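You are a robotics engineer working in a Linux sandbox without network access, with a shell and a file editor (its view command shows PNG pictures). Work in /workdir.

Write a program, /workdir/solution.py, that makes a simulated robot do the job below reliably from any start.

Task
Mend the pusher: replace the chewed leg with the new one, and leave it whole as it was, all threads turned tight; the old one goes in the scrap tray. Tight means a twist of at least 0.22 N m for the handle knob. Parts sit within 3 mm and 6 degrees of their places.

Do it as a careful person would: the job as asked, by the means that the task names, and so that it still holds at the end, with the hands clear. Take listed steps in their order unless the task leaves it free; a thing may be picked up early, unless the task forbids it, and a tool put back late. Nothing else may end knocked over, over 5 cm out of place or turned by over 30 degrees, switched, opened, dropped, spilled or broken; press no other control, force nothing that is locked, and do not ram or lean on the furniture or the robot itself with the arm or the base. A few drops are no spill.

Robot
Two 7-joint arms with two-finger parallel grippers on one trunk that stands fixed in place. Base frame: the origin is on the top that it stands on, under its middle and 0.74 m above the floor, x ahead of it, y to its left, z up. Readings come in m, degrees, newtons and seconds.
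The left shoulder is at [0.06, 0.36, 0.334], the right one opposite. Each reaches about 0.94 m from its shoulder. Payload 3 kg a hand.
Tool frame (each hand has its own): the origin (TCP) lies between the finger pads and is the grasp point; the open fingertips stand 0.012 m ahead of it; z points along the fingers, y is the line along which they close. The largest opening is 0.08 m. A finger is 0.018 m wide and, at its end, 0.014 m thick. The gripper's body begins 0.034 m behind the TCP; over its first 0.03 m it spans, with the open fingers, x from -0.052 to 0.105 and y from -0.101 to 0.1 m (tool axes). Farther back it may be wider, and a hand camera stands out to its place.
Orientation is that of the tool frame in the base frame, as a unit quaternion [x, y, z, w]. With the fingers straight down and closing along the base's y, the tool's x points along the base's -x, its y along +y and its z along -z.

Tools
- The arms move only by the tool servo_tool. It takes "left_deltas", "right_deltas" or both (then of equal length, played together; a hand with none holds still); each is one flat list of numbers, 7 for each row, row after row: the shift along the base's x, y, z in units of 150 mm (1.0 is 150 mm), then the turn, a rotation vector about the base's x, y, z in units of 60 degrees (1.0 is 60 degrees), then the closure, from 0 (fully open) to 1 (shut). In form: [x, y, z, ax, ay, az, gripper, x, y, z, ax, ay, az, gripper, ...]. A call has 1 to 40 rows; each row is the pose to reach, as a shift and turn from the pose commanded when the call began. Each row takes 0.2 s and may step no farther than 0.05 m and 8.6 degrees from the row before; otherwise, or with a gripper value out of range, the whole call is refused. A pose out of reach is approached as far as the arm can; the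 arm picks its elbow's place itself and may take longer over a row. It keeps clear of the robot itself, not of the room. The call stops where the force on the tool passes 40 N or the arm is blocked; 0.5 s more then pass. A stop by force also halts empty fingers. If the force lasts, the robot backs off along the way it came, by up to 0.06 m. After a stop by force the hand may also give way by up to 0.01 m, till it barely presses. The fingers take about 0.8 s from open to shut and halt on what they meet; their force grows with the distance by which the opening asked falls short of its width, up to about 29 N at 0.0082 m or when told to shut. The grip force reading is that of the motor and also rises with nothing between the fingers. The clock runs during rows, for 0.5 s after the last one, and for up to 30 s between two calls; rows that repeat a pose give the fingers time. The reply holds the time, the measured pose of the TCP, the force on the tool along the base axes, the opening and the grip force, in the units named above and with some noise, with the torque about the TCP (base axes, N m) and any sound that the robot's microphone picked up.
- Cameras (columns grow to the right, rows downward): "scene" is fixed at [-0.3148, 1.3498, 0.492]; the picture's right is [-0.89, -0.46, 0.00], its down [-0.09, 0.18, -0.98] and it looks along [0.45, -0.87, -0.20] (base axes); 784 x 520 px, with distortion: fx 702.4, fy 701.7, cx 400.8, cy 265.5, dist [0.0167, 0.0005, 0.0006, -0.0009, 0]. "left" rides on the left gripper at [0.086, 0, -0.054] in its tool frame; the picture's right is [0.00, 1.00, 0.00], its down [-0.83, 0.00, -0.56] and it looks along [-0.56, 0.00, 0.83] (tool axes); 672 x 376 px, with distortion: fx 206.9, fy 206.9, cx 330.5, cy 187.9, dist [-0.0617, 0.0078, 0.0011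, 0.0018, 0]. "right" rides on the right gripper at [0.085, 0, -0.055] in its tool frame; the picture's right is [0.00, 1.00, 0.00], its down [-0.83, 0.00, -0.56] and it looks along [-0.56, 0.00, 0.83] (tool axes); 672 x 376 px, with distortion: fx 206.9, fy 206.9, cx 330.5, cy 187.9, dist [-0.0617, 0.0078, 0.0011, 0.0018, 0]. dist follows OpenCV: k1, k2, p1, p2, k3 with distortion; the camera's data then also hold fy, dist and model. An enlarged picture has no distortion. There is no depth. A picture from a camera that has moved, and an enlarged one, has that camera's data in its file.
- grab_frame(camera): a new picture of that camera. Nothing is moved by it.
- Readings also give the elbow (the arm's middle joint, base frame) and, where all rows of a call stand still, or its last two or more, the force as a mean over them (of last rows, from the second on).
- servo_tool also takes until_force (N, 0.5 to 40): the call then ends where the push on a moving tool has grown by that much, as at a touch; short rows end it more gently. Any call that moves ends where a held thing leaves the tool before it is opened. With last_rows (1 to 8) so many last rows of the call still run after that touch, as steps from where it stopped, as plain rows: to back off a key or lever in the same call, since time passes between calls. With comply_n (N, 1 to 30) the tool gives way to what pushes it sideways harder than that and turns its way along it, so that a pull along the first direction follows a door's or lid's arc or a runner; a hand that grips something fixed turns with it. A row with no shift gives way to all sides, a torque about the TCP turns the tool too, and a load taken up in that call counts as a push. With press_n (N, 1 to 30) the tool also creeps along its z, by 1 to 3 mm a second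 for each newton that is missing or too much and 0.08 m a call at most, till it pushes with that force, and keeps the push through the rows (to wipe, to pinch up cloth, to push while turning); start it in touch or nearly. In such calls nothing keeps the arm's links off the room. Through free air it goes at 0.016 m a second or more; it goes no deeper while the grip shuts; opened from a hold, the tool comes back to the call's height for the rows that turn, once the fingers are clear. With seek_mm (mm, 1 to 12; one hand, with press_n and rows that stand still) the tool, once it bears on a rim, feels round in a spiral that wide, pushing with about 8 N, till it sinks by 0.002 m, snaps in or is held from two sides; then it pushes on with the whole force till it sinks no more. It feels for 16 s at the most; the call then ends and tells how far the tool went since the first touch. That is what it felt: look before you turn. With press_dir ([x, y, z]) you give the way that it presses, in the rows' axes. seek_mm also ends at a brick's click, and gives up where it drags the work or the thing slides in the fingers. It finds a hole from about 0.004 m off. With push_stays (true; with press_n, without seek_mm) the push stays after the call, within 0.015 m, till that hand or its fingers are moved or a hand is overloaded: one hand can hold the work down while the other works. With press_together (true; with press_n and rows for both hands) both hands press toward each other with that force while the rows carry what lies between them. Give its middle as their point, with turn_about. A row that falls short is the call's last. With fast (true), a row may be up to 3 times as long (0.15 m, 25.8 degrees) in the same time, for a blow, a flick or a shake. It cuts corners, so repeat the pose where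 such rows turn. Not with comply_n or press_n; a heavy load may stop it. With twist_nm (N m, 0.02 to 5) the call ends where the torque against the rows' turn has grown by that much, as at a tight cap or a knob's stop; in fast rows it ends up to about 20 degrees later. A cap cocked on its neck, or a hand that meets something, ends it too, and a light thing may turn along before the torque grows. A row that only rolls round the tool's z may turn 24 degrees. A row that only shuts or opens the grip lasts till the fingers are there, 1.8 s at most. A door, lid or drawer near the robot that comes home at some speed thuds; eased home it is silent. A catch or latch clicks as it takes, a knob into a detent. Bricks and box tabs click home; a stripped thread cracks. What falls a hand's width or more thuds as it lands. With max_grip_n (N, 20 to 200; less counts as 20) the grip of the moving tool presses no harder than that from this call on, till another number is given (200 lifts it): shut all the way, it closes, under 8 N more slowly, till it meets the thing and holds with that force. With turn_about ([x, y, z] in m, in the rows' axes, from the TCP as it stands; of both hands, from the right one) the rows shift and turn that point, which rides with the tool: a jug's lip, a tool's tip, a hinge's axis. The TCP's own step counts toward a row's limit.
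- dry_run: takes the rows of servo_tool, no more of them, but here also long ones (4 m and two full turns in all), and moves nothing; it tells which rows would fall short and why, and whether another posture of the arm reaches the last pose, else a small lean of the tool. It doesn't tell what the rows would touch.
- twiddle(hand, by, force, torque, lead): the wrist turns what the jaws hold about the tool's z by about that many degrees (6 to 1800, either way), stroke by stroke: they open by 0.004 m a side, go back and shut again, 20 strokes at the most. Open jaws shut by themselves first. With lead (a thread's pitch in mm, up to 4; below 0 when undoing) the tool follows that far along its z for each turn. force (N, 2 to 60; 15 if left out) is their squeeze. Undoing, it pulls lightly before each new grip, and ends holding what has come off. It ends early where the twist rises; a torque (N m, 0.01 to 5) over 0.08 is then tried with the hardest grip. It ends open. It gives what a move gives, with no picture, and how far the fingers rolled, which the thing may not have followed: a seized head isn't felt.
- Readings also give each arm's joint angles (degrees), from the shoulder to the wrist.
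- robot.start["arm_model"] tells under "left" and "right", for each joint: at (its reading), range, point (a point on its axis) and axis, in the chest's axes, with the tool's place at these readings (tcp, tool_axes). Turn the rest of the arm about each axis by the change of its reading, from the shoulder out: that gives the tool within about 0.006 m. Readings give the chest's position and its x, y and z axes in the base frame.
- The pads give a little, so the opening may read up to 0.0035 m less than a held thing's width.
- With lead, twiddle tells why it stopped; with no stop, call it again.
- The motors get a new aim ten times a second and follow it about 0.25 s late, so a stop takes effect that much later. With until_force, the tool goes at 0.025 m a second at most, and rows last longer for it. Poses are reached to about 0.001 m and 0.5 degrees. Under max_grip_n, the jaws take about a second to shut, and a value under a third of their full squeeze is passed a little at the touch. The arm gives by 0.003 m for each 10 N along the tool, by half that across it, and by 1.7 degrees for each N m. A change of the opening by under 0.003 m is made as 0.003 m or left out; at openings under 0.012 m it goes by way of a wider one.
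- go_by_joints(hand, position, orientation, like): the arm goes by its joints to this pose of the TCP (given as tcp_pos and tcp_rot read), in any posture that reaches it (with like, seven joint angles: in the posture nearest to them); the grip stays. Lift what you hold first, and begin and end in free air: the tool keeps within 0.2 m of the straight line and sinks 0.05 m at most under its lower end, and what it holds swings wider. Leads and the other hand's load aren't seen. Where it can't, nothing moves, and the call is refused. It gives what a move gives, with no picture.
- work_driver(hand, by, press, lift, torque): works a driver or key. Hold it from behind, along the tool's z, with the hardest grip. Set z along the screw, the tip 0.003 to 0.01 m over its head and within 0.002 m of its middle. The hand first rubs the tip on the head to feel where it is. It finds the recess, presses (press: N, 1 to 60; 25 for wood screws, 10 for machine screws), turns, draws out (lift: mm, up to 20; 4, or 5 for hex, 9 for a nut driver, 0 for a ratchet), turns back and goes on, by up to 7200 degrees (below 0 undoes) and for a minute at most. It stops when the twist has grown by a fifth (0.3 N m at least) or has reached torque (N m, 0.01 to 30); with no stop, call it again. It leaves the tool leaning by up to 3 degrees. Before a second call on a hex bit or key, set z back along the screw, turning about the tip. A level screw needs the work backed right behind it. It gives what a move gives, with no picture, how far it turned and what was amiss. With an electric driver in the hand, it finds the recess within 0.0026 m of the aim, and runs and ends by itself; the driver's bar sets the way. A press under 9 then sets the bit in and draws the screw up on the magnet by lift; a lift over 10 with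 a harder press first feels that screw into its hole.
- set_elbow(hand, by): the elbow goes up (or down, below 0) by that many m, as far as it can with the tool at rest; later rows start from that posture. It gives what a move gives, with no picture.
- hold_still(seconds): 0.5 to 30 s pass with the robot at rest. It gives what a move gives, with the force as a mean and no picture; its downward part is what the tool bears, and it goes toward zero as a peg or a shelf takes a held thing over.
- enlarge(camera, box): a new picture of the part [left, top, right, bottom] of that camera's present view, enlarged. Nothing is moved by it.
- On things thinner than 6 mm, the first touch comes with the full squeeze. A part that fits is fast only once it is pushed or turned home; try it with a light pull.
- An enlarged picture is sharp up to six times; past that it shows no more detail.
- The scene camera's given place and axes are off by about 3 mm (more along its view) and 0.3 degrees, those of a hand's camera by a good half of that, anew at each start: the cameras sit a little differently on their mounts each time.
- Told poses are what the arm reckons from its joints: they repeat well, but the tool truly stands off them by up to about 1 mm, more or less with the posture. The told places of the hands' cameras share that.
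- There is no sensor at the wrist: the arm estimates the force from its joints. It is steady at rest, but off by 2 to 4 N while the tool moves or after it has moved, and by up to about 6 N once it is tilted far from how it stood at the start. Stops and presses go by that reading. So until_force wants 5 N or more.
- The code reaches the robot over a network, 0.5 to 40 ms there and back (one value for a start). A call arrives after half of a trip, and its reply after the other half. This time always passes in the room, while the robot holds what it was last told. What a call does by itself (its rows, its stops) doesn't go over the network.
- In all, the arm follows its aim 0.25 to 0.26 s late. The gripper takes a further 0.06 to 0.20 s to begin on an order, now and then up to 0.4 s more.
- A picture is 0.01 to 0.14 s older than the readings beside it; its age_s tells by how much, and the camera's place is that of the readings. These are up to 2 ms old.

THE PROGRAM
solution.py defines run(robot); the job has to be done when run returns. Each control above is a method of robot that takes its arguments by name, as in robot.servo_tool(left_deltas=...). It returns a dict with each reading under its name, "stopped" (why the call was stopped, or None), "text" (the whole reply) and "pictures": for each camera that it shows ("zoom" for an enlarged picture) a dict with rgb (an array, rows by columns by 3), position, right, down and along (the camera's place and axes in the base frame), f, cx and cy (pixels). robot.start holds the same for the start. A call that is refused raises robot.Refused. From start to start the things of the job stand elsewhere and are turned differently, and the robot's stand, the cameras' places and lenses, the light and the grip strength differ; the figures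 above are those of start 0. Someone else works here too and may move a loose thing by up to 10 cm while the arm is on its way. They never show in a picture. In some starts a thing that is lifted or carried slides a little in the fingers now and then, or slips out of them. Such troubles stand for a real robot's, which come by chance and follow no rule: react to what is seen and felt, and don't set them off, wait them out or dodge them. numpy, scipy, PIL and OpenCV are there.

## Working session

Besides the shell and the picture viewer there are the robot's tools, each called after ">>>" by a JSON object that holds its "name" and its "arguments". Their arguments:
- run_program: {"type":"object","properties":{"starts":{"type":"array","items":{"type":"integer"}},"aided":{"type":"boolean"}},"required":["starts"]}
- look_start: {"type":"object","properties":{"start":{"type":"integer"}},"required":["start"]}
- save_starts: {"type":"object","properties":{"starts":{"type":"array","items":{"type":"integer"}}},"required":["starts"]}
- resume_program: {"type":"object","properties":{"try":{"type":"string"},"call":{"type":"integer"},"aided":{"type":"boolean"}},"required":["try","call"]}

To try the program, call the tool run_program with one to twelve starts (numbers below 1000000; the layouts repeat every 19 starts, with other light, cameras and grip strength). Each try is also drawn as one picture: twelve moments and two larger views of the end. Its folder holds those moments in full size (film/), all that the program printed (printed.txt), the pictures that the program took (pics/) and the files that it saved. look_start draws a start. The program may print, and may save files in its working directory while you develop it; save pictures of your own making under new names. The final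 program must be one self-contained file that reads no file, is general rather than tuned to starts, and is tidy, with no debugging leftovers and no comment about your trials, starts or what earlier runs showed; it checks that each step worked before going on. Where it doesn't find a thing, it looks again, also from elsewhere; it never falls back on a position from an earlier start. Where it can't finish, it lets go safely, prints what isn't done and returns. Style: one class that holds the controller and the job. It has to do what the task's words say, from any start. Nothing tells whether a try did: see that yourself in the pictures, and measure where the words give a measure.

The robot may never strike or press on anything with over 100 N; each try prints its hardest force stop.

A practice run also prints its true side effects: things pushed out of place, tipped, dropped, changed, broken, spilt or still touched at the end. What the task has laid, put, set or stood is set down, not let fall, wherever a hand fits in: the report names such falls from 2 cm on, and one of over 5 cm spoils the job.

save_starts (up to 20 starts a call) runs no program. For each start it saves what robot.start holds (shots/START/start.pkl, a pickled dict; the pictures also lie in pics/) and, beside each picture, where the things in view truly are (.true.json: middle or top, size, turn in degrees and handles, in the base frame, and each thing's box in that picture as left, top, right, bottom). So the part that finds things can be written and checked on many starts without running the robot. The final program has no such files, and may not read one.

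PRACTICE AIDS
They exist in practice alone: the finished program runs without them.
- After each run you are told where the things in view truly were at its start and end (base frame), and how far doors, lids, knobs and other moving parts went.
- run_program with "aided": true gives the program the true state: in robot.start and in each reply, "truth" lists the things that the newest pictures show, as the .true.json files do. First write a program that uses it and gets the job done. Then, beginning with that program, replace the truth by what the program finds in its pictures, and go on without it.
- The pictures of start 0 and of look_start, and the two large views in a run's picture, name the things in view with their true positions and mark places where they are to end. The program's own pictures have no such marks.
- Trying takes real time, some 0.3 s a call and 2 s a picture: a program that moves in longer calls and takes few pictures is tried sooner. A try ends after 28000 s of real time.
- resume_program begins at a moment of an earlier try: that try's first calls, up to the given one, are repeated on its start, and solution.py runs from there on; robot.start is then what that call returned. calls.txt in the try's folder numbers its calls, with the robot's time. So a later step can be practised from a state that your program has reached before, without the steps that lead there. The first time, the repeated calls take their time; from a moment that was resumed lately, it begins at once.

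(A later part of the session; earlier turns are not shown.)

View /workdir/tmp/s.png

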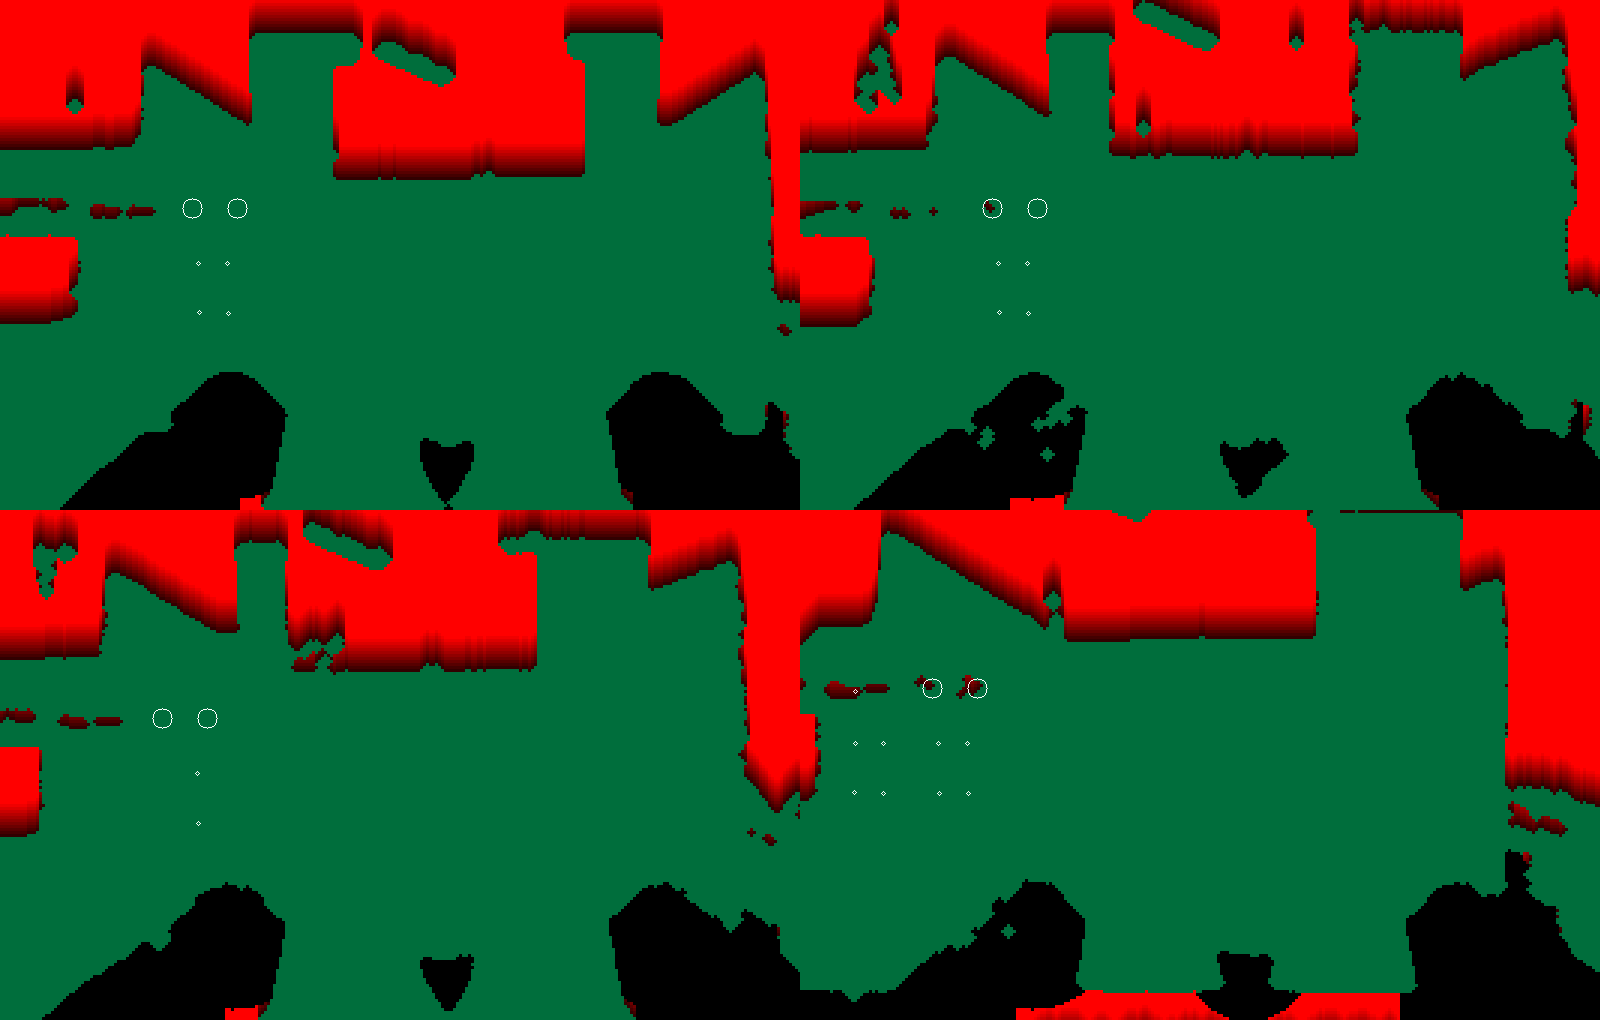

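```bash
cd /workdir && ls && wc -l src/*.py && cat build.sh
```

```text
base.py
build.sh
col.py
dl.py
drops.py
e1.py
e2.py
e3.py
e4.py
e5.py
e6.py
e7.py
e8.py
e9.py
ed.py
fake.py
lay.py
lg.sh
mont.py
mv.sh
pics
pr.sh
runs
shot.py
shots
solution.py
src
stall.py
start0
t1.py
t2.py
t3.py
t4.py
t5.py
t6.py
t7.py
t8.py
t9.py
t_col.py
t_plot.py
tmp
vl.py
walk.py
  173 src/a_geom.py
  234 src/b_vision.py
  940 src/c_job.py
   85 src/dev.py
 1432 total
#!/bin/bash
# build.sh [dev]: assemble solution.py
cd /workdir; cat src/a_geom.py src/b_vision.py src/c_job.py > solution.py
[ "$1" = dev ] && cat src/dev.py >> solution.py
python -c "import solution" && wc -l solution.py
```

```bash
cd /workdir && cat src/a_geom.py
```

```text
"""Mend the pusher: swap its chewed leg for the new one and screw it together again."""

from contextlib import suppress
from types import SimpleNamespace

import cv2
import numpy as np
from scipy import ndimage
from scipy.spatial import ConvexHull
from scipy.spatial.transform import Rotation

HANDS = ("left", "right")
SIDE = {"left": 1, "right": -1}
DOWN = np.diag([1.0, -1.0, -1.0, 1.0])  # turns an upright frame into a tool with its fingers down

# Colours, as bounds on log(red / green), log(green / blue), log(red) and the first less the
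# second, each against the table's; and how gently a colour's likeness fades at its bounds.
TABLE, ORANGE, LIGHT_WOOD, DARK_WOOD, BLACK, RED, GREY, BRASS = range(8)
COLOURS = np.array([
    [(-0.09, -0.12, -1.3, -9.00), (0.12, 0.16, 9.0, 0.07)],
    [(0.33, 0.22, -1.4, -9.00), (0.80, 9.00, 9.0, 9.00)],
    [(0.13, -0.06, -1.1, 0.00), (0.42, 0.36, 9.0, 9.00)],
    [(0.01, -0.22, -1.7, 0.07), (0.45, 0.22, 9.0, 9.00)],
    [(-9.00, -9.00, -9.0, -9.00), (0.08, 0.02, -0.6, 9.00)],
    [(0.42, -9.00, -9.0, -9.00), (9.00, 0.08, 9.0, 9.00)],
    [(-9.00, -9.00, -0.9, -9.00), (0.02, -0.10, 9.0, 9.00)],
    [(-0.14, 0.05, -0.9, -9.00), (0.25, 9.00, 9.0, 9.00)]], np.float32)
FADE = np.array([0.06, 0.1, 0.3, 0.06], np.float32)

# Maps of the table are indexed [x, y].
CELL = 0.005
MAP_X, MAP_Y = np.arange(-0.2, 0.85, CELL), np.arange(-0.8, 0.8, CELL)
GRID = np.stack(np.meshgrid(MAP_X, MAP_Y, [0.0], indexing="ij"), axis=-1)[:, :, 0]


def frame(x=0.0, y=0.0, z=0.0, yaw=0.0):
    """The 4 x 4 pose at (x, y, z), turned by yaw degrees about the vertical; or an array of them."""
    x, y, z, yaw = np.broadcast_arrays(x, y, z, np.radians(yaw))
    pose = np.zeros(x.shape + (4, 4)) + np.eye(4)
    pose[..., :3, 3] = np.stack([x, y, z], axis=-1)
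    pose[..., 0, 0] = pose[..., 1, 1] = np.cos(yaw)
    pose[..., 1, 0], pose[..., 0, 1] = np.sin(yaw), -np.sin(yaw)
    return pose


def nudge(step):
    """The pose that shifts by step[:3] and turns by the rotation vector step[3:]."""
    pose = np.eye(4)
    pose[:3, :3] = Rotation.from_rotvec(step[3:]).as_matrix()
    pose[:3, 3] = step[:3]
    return pose


def offset(origin, pose):
    """The step that leads from origin to pose, in the axes of origin."""
    between = np.linalg.inv(origin) @ pose
    return np.r_[between[:3, 3], Rotation.from_matrix(between[:3, :3]).as_rotvec()]


def carry(pose, points):
    return points @ pose[:3, :3].T + pose[:3, 3]


def heading(pose):
    return np.degrees(np.arctan2(pose[..., 1, 0], pose[..., 0, 0]))


def wrap(angle, low=-180.0):
    return (angle - low) % 360 + low


def solid(corners, colour):
    """A convex piece, from its corners in mm: its face planes, and spots along its edges."""
    corners = np.array(corners, float) / 1000
    hull = ConvexHull(corners)
    spots, ways = [], []
    for face, neighbours in enumerate(hull.neighbors):
        for other in neighbours:
            if other > face and hull.equations[face, :3] @ hull.equations[other, :3] < 0.99999:
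                a, b = corners[np.intersect1d(hull.simplices[face], hull.simplices[other])]
                length = np.linalg.norm(b - a)
                count = int(np.ceil(length / (0.004 if length > 0.05 else 0.0025)))
                spots += [a + (b - a) * (i + 0.5) / count for i in range(count)]
                ways += [(b - a) / length] * count
    return SimpleNamespace(corners=corners, planes=np.unique(hull.equations.round(7), axis=0),
                           spots=np.array(spots), ways=np.array(ways), colour=colour)


def prism(outline, bottom, top, colour):
    return solid([(x, y, z) for x, y in outline for z in (bottom, top)], colour)


def block(xs, ys, zs, colour):
    return prism([(x, y) for x in xs for y in ys], *zs, colour)


def circle(x, y, radius, sides=12):
    radius *= 2 / (1 + np.cos(np.pi / sides))
    return [(x + radius * np.cos(a), y + radius * np.sin(a))
            for a in np.arange(sides) * 2 * np.pi / sides]


def finger_shape(gap):
    """The hand in its tool frame, a little oversize, with the fingers this far apart."""
    inner = 500 * gap - 2
    fingers = [solid([(x, side * (inner + y), z) for x in (-12, 12)
                      for y, z in ((0, 14), (18, 14), (18, -8), (0, -8))]
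                     + [(x, side * (inner + y), -36) for x in (-14, 14) for y in (8, 34)], GREY)
               for side in (-1, 1)]
    return fingers + [block((-40, 24), (-105, 105), (-50, -31), GREY)]


# Each part stands on z = 0 of its own frame, with x along its length. Sizes are in mm.
LEG = ([block((-110, 110), (-6.5, 6.5), (2, 43), ORANGE),
        block((-105, 105), (-4, 4), (0, 2), BLACK)]
       + [prism([(x - 8, 6.4), (x + 8, 6.4), (x + 11, 16.3), (x - 11, 16.3)], 8, 28.1, ORANGE)
          for x in (-45, 45)])
SOLE = ([block((-120, 120), (-16, 16), (0, 28), TABLE)]
        + [solid([(*xy, z) for radius, z in ((3.8, 46), (3.8, 76), (2.8, 77))
                  for xy in circle(x, 0, radius)], GREY) for x in (-98, 98)])
RISER = [block((-119.8, 119.8), (-15, 15), (0, 26), DARK_WOOD)]
HANDLE = [block((-119.8, 119.8), (-15, 15), (0, 10), LIGHT_WOOD)] + [
    solid([(x, y, z) for x, z in outline for y in (-10.5, 10.5)], LIGHT_WOOD) for outline in (
        [(-50.5, 54), (-46, 68), (-34, 75.5), (34, 75.5), (46, 68), (50.5, 54)],
        [(-54, 9), (-50.5, 55), (-35, 55), (-38, 9)],
        [(54, 9), (50.5, 55), (35, 55), (38, 9)],
        [(-50, 9), (-50, 21), (50, 21), (50, 9)])]
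KNOB = [prism(circle(0, 0, 10.3), 0, 12, BLACK), prism(circle(0, 0, 6.1), 24.5, 25, BRASS)] + [
    prism([(r * np.cos(np.radians(lobe + a)), r * np.sin(np.radians(lobe + a)))
           for r, a in ((0, 0), (13.7, -36), (17, -8), (17.4, 0), (17, 8), (13.7, 36))],
          11, 24.3, BLACK) for lobe in range(0, 360, 72)]
TRAY = [prism([(sx * x, sy * y) for x, y in ((135, 36), (133, 40.5), (128.5, 42.5))
               for sx in (-1, 1) for sy in (-1, 1)], 0, 30, RED)]

SHAPES = {"sole": SOLE, "good leg": LEG, "old leg": LEG, "new leg": LEG, "riser": RISER,
          "handle": HANDLE, "first knob": KNOB, "second knob": KNOB, "tray": TRAY}
# Where each part belongs, in the frame of the sole.
SEATS = {"sole": frame(), "good leg": frame(y=0.0225, yaw=180), "old leg": frame(y=-0.0225),
         "new leg": frame(y=-0.0225), "riser": frame(z=0.028), "handle": frame(z=0.054),
         "first knob": frame(x=-0.098, z=0.064), "second knob": frame(x=0.098, z=0.064)}


def cast(scene, origins, rays):
    """For each ray: how far off it first meets a (shape, pose) of the scene, and what colour."""
    depth, colour = np.full(len(rays), np.inf), np.full(len(rays), TABLE)
    for shape, pose in scene:
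        start, way = carry(np.linalg.inv(pose), origins), rays @ pose[:3, :3]
        for piece in shape:
            rate = way @ piece.planes[:, :3].T + 1e-12
            reach = -(start @ piece.planes[:, :3].T + piece.planes[:, 3]) / rate
            enter = np.where(rate < 0, reach, -np.inf).max(axis=1)
            leave = np.where(rate > 0, reach, np.inf).min(axis=1)
            first = (0 < enter) & (enter < leave) & (enter < depth)
            depth[first], colour[first] = enter[first], piece.colour
    return depth, colour


def project(view, points):
    """The pixels of points in a view; what lies behind or far beside it lands off the picture."""
    seen = (points - view.camera[:3, 3]) @ view.camera[:3, :3]
    x, y = np.moveaxis(seen[..., :2] / np.maximum(seen[..., 2:], 1e-4), -1, 0).clip(-2.5, 2.5)
    k1, k2, p1, p2, k3 = view.distortion
    r = x * x + y * y
    gain = 1 + r * (k1 + r * (k2 + r * k3))
    bent = np.stack([x * gain + 2 * p1 * x * y + p2 * (r + 2 * x * x),
                     y * gain + 2 * p2 * x * y + p1 * (r + 2 * y * y)], axis=-1)
    return bent * view.focus + view.centre


def sample(image, pixels):
    """The image's values at a 2-d array of pixels; zero off the picture."""
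    return cv2.remap(image, pixels.astype(np.float32), None, cv2.INTER_LINEAR)
```

```bash
cd /workdir && cat src/b_vision.py
```

```text
def log_colour(rgb):
    red, green, blue = np.moveaxis(np.log(rgb + 8), -1, 0)
    return np.stack([red - green, green - blue, red, red - 2 * green + blue], axis=-1)


def likeness(view, rgb, colour):
    """How well, from 0 to 1, colours out of a view match a material."""
    shade = log_colour(rgb) - view.table
    inside = np.minimum(shade - COLOURS[colour, 0], COLOURS[colour, 1] - shade)
    return np.clip(0.5 + inside / FADE, 0, 1).min(axis=-1)


def make_view(picture, tool, gap, mount):
    """A hand camera's picture with its corrected pose, the table's colour and the hand masked."""
    camera = np.eye(4)
    camera[:3] = np.transpose([picture[key] for key in ("right", "down", "along", "position")])
    rgb = cv2.GaussianBlur(picture["rgb"].astype(np.float32), (0, 0), 0.6)
    shade = log_colour(rgb[::2, ::2]).reshape(-1, 4)
    table = np.array([0.19, 0.28, 5.0, -0.09])
    for spread in ((0.13, 0.14, 0.8, 0.12), (0.05, 0.07, 0.8, 0.06)):
        near = (abs(shade - table) < spread).all(axis=1)
        table = np.median(shade[near], axis=0) if near.any() else table
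    view = SimpleNamespace(camera=camera @ mount, rgb=rgb, table=table,
                           distortion=picture.get("dist", np.zeros(5)),
                           focus=np.array([picture["f"], picture.get("fy", picture["f"])]),
                           centre=np.array([picture["cx"], picture["cy"]]),
                           clear=np.ones(rgb.shape[:2], np.float32))
    return masked(view, [(finger_shape(gap), tool)])


def masked(view, scene, margin=0):
    """The view without what the scene covers in it, and so many pixels around that."""
    clear = np.ones_like(view.clear)
    for shape, pose in scene:
        for piece in shape:
            outline = project(view, carry(pose, np.vstack([piece.corners, piece.spots])))
            cv2.fillConvexPoly(clear, cv2.convexHull(outline.round().astype(np.int32)), 0)
    clear = view.clear * cv2.erode(clear, np.ones((2 * margin + 1,) * 2))
    return SimpleNamespace(**{**vars(view), "clear": clear})


def evidence(views, points, colour):
    """For each view and each point of a grid: its likeness to a material, and if it is seen."""
    pixels = [project(view, points) for view in views]
    return (np.array([likeness(view, sample(view.rgb, at), colour)
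                      for view, at in zip(views, pixels)]),
            np.array([sample(view.clear, at) > 0.99 for view, at in zip(views, pixels)]))


def top_view(scene, xs, ys):
    """The height and the colour of a scene seen from straight above, indexed [x, y]."""
    above = np.stack(np.meshgrid(xs, ys, [1.0], indexing="ij"), axis=-1).reshape(-1, 3)
    depth, colour = cast(scene, above, np.tile([0.0, 0.0, -1.0], (len(above), 1)))
    return np.maximum(1 - depth, 0).reshape(len(xs), -1), colour.reshape(len(xs), -1)


def search(views, scene, low, high, yaws, count):
    """The likeliest places of a scene on the table between two corners, by its top faces."""
    cell = 0.003
    span = cell * np.arange(-52, 53)
    height, colour = top_view(scene, span, span)
    level = np.round(height / 0.012)
    xs, ys = (np.arange(a - 0.15, b + 0.15, cell) for a, b in zip(low, high))
    layers = []
    for tint, step in sorted(set(zip(colour[height > 0], level[height > 0]))):
        face = (colour == tint) & (level == step)
        if tint != TABLE and face.sum() > 30:
            rim = ndimage.binary_dilation(face, iterations=4) & (colour != tint)
            grid = np.stack(np.meshgrid(xs, ys, [height[face].mean()], indexing="ij"), axis=-1)
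            match, seen = evidence(views, grid[:, :, 0], tint)
            agreed = ((match * seen).sum(axis=0) / np.maximum(seen.sum(axis=0), 1)) ** 2
            layers.append((np.float32(face / face.sum() - rim / rim.sum()), np.float32(agreed)))
    scores = np.zeros((len(yaws), len(xs), len(ys)), np.float32)
    for score, yaw in zip(scores, yaws):
        turn = cv2.getRotationMatrix2D((52, 52), yaw, 1)
        for stencil, match in layers:
            score += cv2.filter2D(match, -1, cv2.warpAffine(stencil, turn, stencil.shape))
    scores = scores[:, 50:-50, 50:-50]
    places = []
    for _ in range(count):
        k, i, j = np.unravel_index(scores.argmax(), scores.shape)
        places.append(frame(xs[50 + i], ys[50 + j], 0, yaws[k]))
        scores[:, max(i - 6, 0):i + 7, max(j - 6, 0):j + 7] = -1
    return places


def within(shape, points, margin):
    return np.any([(points @ piece.planes[:, :3].T + piece.planes[:, 3]).max(axis=1) < margin
                   for piece in shape], axis=0)


def search_fallen(views, shape, others, ceiling):
    """Likely poses of a shape that lies anyhow under a height map: its colour fills it in all views."""
    colour, rng = shape[0].colour, np.random.default_rng(0)
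    grid = np.stack(np.meshgrid(MAP_X, MAP_Y, np.arange(0.0025, 0.15, CELL), indexing="ij"), axis=-1)
    free = grid[..., 2] < ceiling[..., None]
    points = grid[free]
    match, seen = (a.reshape(len(views), -1)[:, :len(points)] for a in evidence(
        views, np.resize(points, (len(points) // 1000 + 1, 1000, 3)), colour))
    likely = (match * seen > 0.5).any(axis=0)
    for shown, view in zip(seen, views):
        eye = view.camera[:3, 3]
        depth, tint = cast(others, eye, points[likely] - eye)
        shown[likely] &= (depth > 1) & (tint != colour)
    filled = np.zeros(free.shape)
    filled[free] = 1e-9 + likely * ((match * seen).sum(axis=0) / (seen.sum(axis=0) + 0.3)) ** 3

    corners = np.vstack([piece.corners for piece in shape])
    probes = rng.uniform(corners.min(axis=0) - 0.012, corners.max(axis=0) + 0.012, (4000, 3))
    probes = np.vstack([probes[within(shape, probes, 0)][:100],
                        probes[within(shape, probes, 0.012) & ~within(shape, probes, 0.005)][:100]])
    middle = probes[:100].mean(axis=0)

    def poses(trials):
        result = frame(*trials[:, :3].T)
        result[:, :3, :3] = Rotation.from_euler("xyz", trials[:, 3:], degrees=True).as_matrix()
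        return result @ frame(*-middle)

    def score(trials):
        placed = poses(trials)
        cells = np.round((probes @ np.swapaxes(placed[:, :3, :3], 1, 2) + placed[:, None, :3, 3]
                          - grid[0, 0, 0]) / CELL).astype(int)
        value = filled.flat[np.ravel_multi_index(np.moveaxis(cells, -1, 0), free.shape, "clip")]
        value[cells[..., 2] < 0] = 0
        return value[:, :100].mean(axis=1) - 0.6 * value[:, 100:].mean(axis=1)

    found = []
    for roll in range(-180, 180, 45):
        for yaw in (0, 180):
            seeds = rng.choice(points, 1000, p=filled[free] / filled.sum())
            trials = np.c_[seeds, rng.uniform((roll - 22, -15, yaw - 90), (roll + 22, 15, yaw + 90),
                                              (1000, 3))]
            for spread in np.geomspace(1, 0.1, 16):
                best = trials[np.argsort(-score(trials))[:int(4 + 50 * spread)]]
                trials = np.vstack([best, best[rng.integers(len(best), size=250)] + spread
                                    * rng.normal(0, (0.012, 0.012, 0.008, 10, 5, 10), (250, 6))])
            found.append(poses(best[:1])[0])
    return found


def model_edges(view, moving, others):
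    """Spots on the moving shapes' edges where the view should show a change of colour."""
    pieces = [(piece, pose) for shape, pose in moving for piece in shape]
    spots = np.vstack([carry(pose, piece.spots) for piece, pose in pieces])
    ways = np.vstack([piece.ways @ pose[:3, :3].T for piece, pose in pieces])
    own = np.concatenate([np.full(len(piece.spots), piece.colour) for piece, _ in pieces])
    eye = view.camera[:3, 3]
    rays = spots - eye
    across = np.cross(rays, ways)
    distance = np.linalg.norm(rays, axis=1)
    keep = ((sample(view.clear, project(view, spots)[None])[0] > 0.99)
            & (np.linalg.norm(across, axis=1) > 0.3 * distance))
    keep[keep] = cast(moving + others, eye, rays[keep])[0] > 1 - 0.0007 / distance[keep]
    spots, ways, own, rays, across = (a[keep] for a in (spots, ways, own, rays, across))
    across *= (distance[keep] / view.focus[0] / np.linalg.norm(across, axis=1))[:, None]
    far_a, a, b, far_b = (cast(moving + others, eye, rays + side * across)[1]
                          for side in (-1.8, -0.4, 0.4, 1.8))
    keep = (a != b) & (a == far_a) & (b == far_b) & ((a == own) | (b == own))
    return spots[keep], ways[keep], across[keep], a[keep], b[keep]


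def measure_edges(view, moving, others, reach):
    """Seek each model edge in the picture, up to reach pixels across it.

    Gives the spots, the pixels that each moves across its edge per metre, the pixels by which
    the picture's edge lies off, and how clear that edge is, from 0 to 1.
    """
    spots, ways, across, before, after = model_edges(view, moving, others)
    if not len(spots):
        return np.zeros((0, 3)), np.zeros((0, 3)), np.zeros(0), np.zeros(0)
    pixels = project(view, spots)
    slope = np.stack([(project(view, spots + 1e-5 * axis) - pixels) / 1e-5
                      for axis in np.eye(3)], axis=-1)
    normal = np.einsum("nij,nj->ni", slope, ways)[:, ::-1] * [1, -1]
    normal /= np.linalg.norm(normal, axis=1, keepdims=True)
    normal *= np.sign(np.einsum("ni,nij,nj->n", normal, slope, across))[:, None]
    steps = np.arange(-reach - 3, reach + 3.1, 0.5)
    line = pixels[:, None] + steps[:, None] * normal[:, None]
    rgb = sample(view.rgb, line)
    lean = likeness(view, rgb, after[:, None]) - likeness(view, rgb, before[:, None])
    jump = ndimage.correlate1d(lean, np.array([-1, -1, -1, -1, 0, 1, 1, 1, 1]) / 8, axis=1)
    change = np.linalg.norm(ndimage.correlate1d(np.log(rgb + 8), [-1, 0, 0, 0, 1], axis=1), axis=2)
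    hidden = ndimage.minimum_filter1d(sample(view.clear, line), 7, axis=1) < 0.99
    merit = (jump + 0.5 * np.minimum(change, 0.5) - 0.2 * abs(steps) / reach - 9 * hidden)[:, 6:-6]
    rows, best = np.arange(len(spots))[:, None], merit.argmax(axis=1) + 6
    around = rgb[rows, best[:, None] + np.arange(-4, 5)]
    contrast = around[:, -1] - around[:, 0]
    share = (np.einsum("nkc,nc->nk", around - around[:, :1], contrast)
             / ((contrast ** 2).sum(axis=1, keepdims=True) + 1e-3))
    miss = steps[best] + 2.25 - 0.5 * share.clip(0, 1).sum(axis=1)
    strength = np.clip(2.5 * jump[rows[:, 0], best], 0, 1)
    shown = ~hidden[:, len(steps) // 2]
    pull = np.einsum("ni,nij->nj", normal, slope)
    return spots[shown], pull[shown], miss[shown], strength[shown]


def motion_rows(spots, pull, pose):
    """How the spots move across their edges for a step in the axes of pose."""
    return np.hstack([pull @ pose[:3, :3], np.cross(spots - pose[:3, 3], pull) @ pose[:3, :3]])


def fit(views, scene, others, pose, slack, reaches, mount_slack=(1e-9,) * 6):
    """Move a scene from pose, as far as the slack of each axis allows, onto its pictured edges.

    Gives the pose, the share of edges found in the worst seen direction, and the correction
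    of the camera's mount.
    """
    spread = np.r_[slack, mount_slack]
    step = np.zeros(12)
    for reach in reaches:
        here, mount = pose @ nudge(step[:6]), nudge(step[6:])
        moving = [(shape, here @ seat) for shape, seat in scene]
        rows, misses, strengths = [], [], []
        for view in views:
            view = SimpleNamespace(**{**vars(view), "camera": view.camera @ mount})
            spots, pull, miss, strength = measure_edges(view, moving, others, reach)
            rows.append(np.hstack([motion_rows(spots, pull, here),
                                   -motion_rows(spots, pull, view.camera)]) * spread)
            misses.append(miss)
            strengths.append(strength)
        rows, miss, strength = np.vstack(rows), np.concatenate(misses), np.concatenate(strengths)
        change = np.zeros(12)
        for scale in np.geomspace(reach, max(0.5, reach / 6), 6):
            weight = 0.5 * strength / (1 + ((miss - rows @ change) / scale) ** 2)
            change = np.linalg.solve((rows.T * weight) @ rows + np.eye(12),
                                     (rows.T * weight) @ miss - step / spread)
        step += change * spread
    found = (strength > 0.5) & (abs(miss - rows @ change) < 1.2)
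    telling = (rows[:, :2] / spread[:2]) ** 2
    telling /= telling.sum(axis=1, keepdims=True) + 1e-9
    support = ((found @ telling ** 2) / ((telling ** 2).sum(axis=0) + 1)).min()
    return pose @ nudge(step[:6]), support, nudge(step[6:])
```

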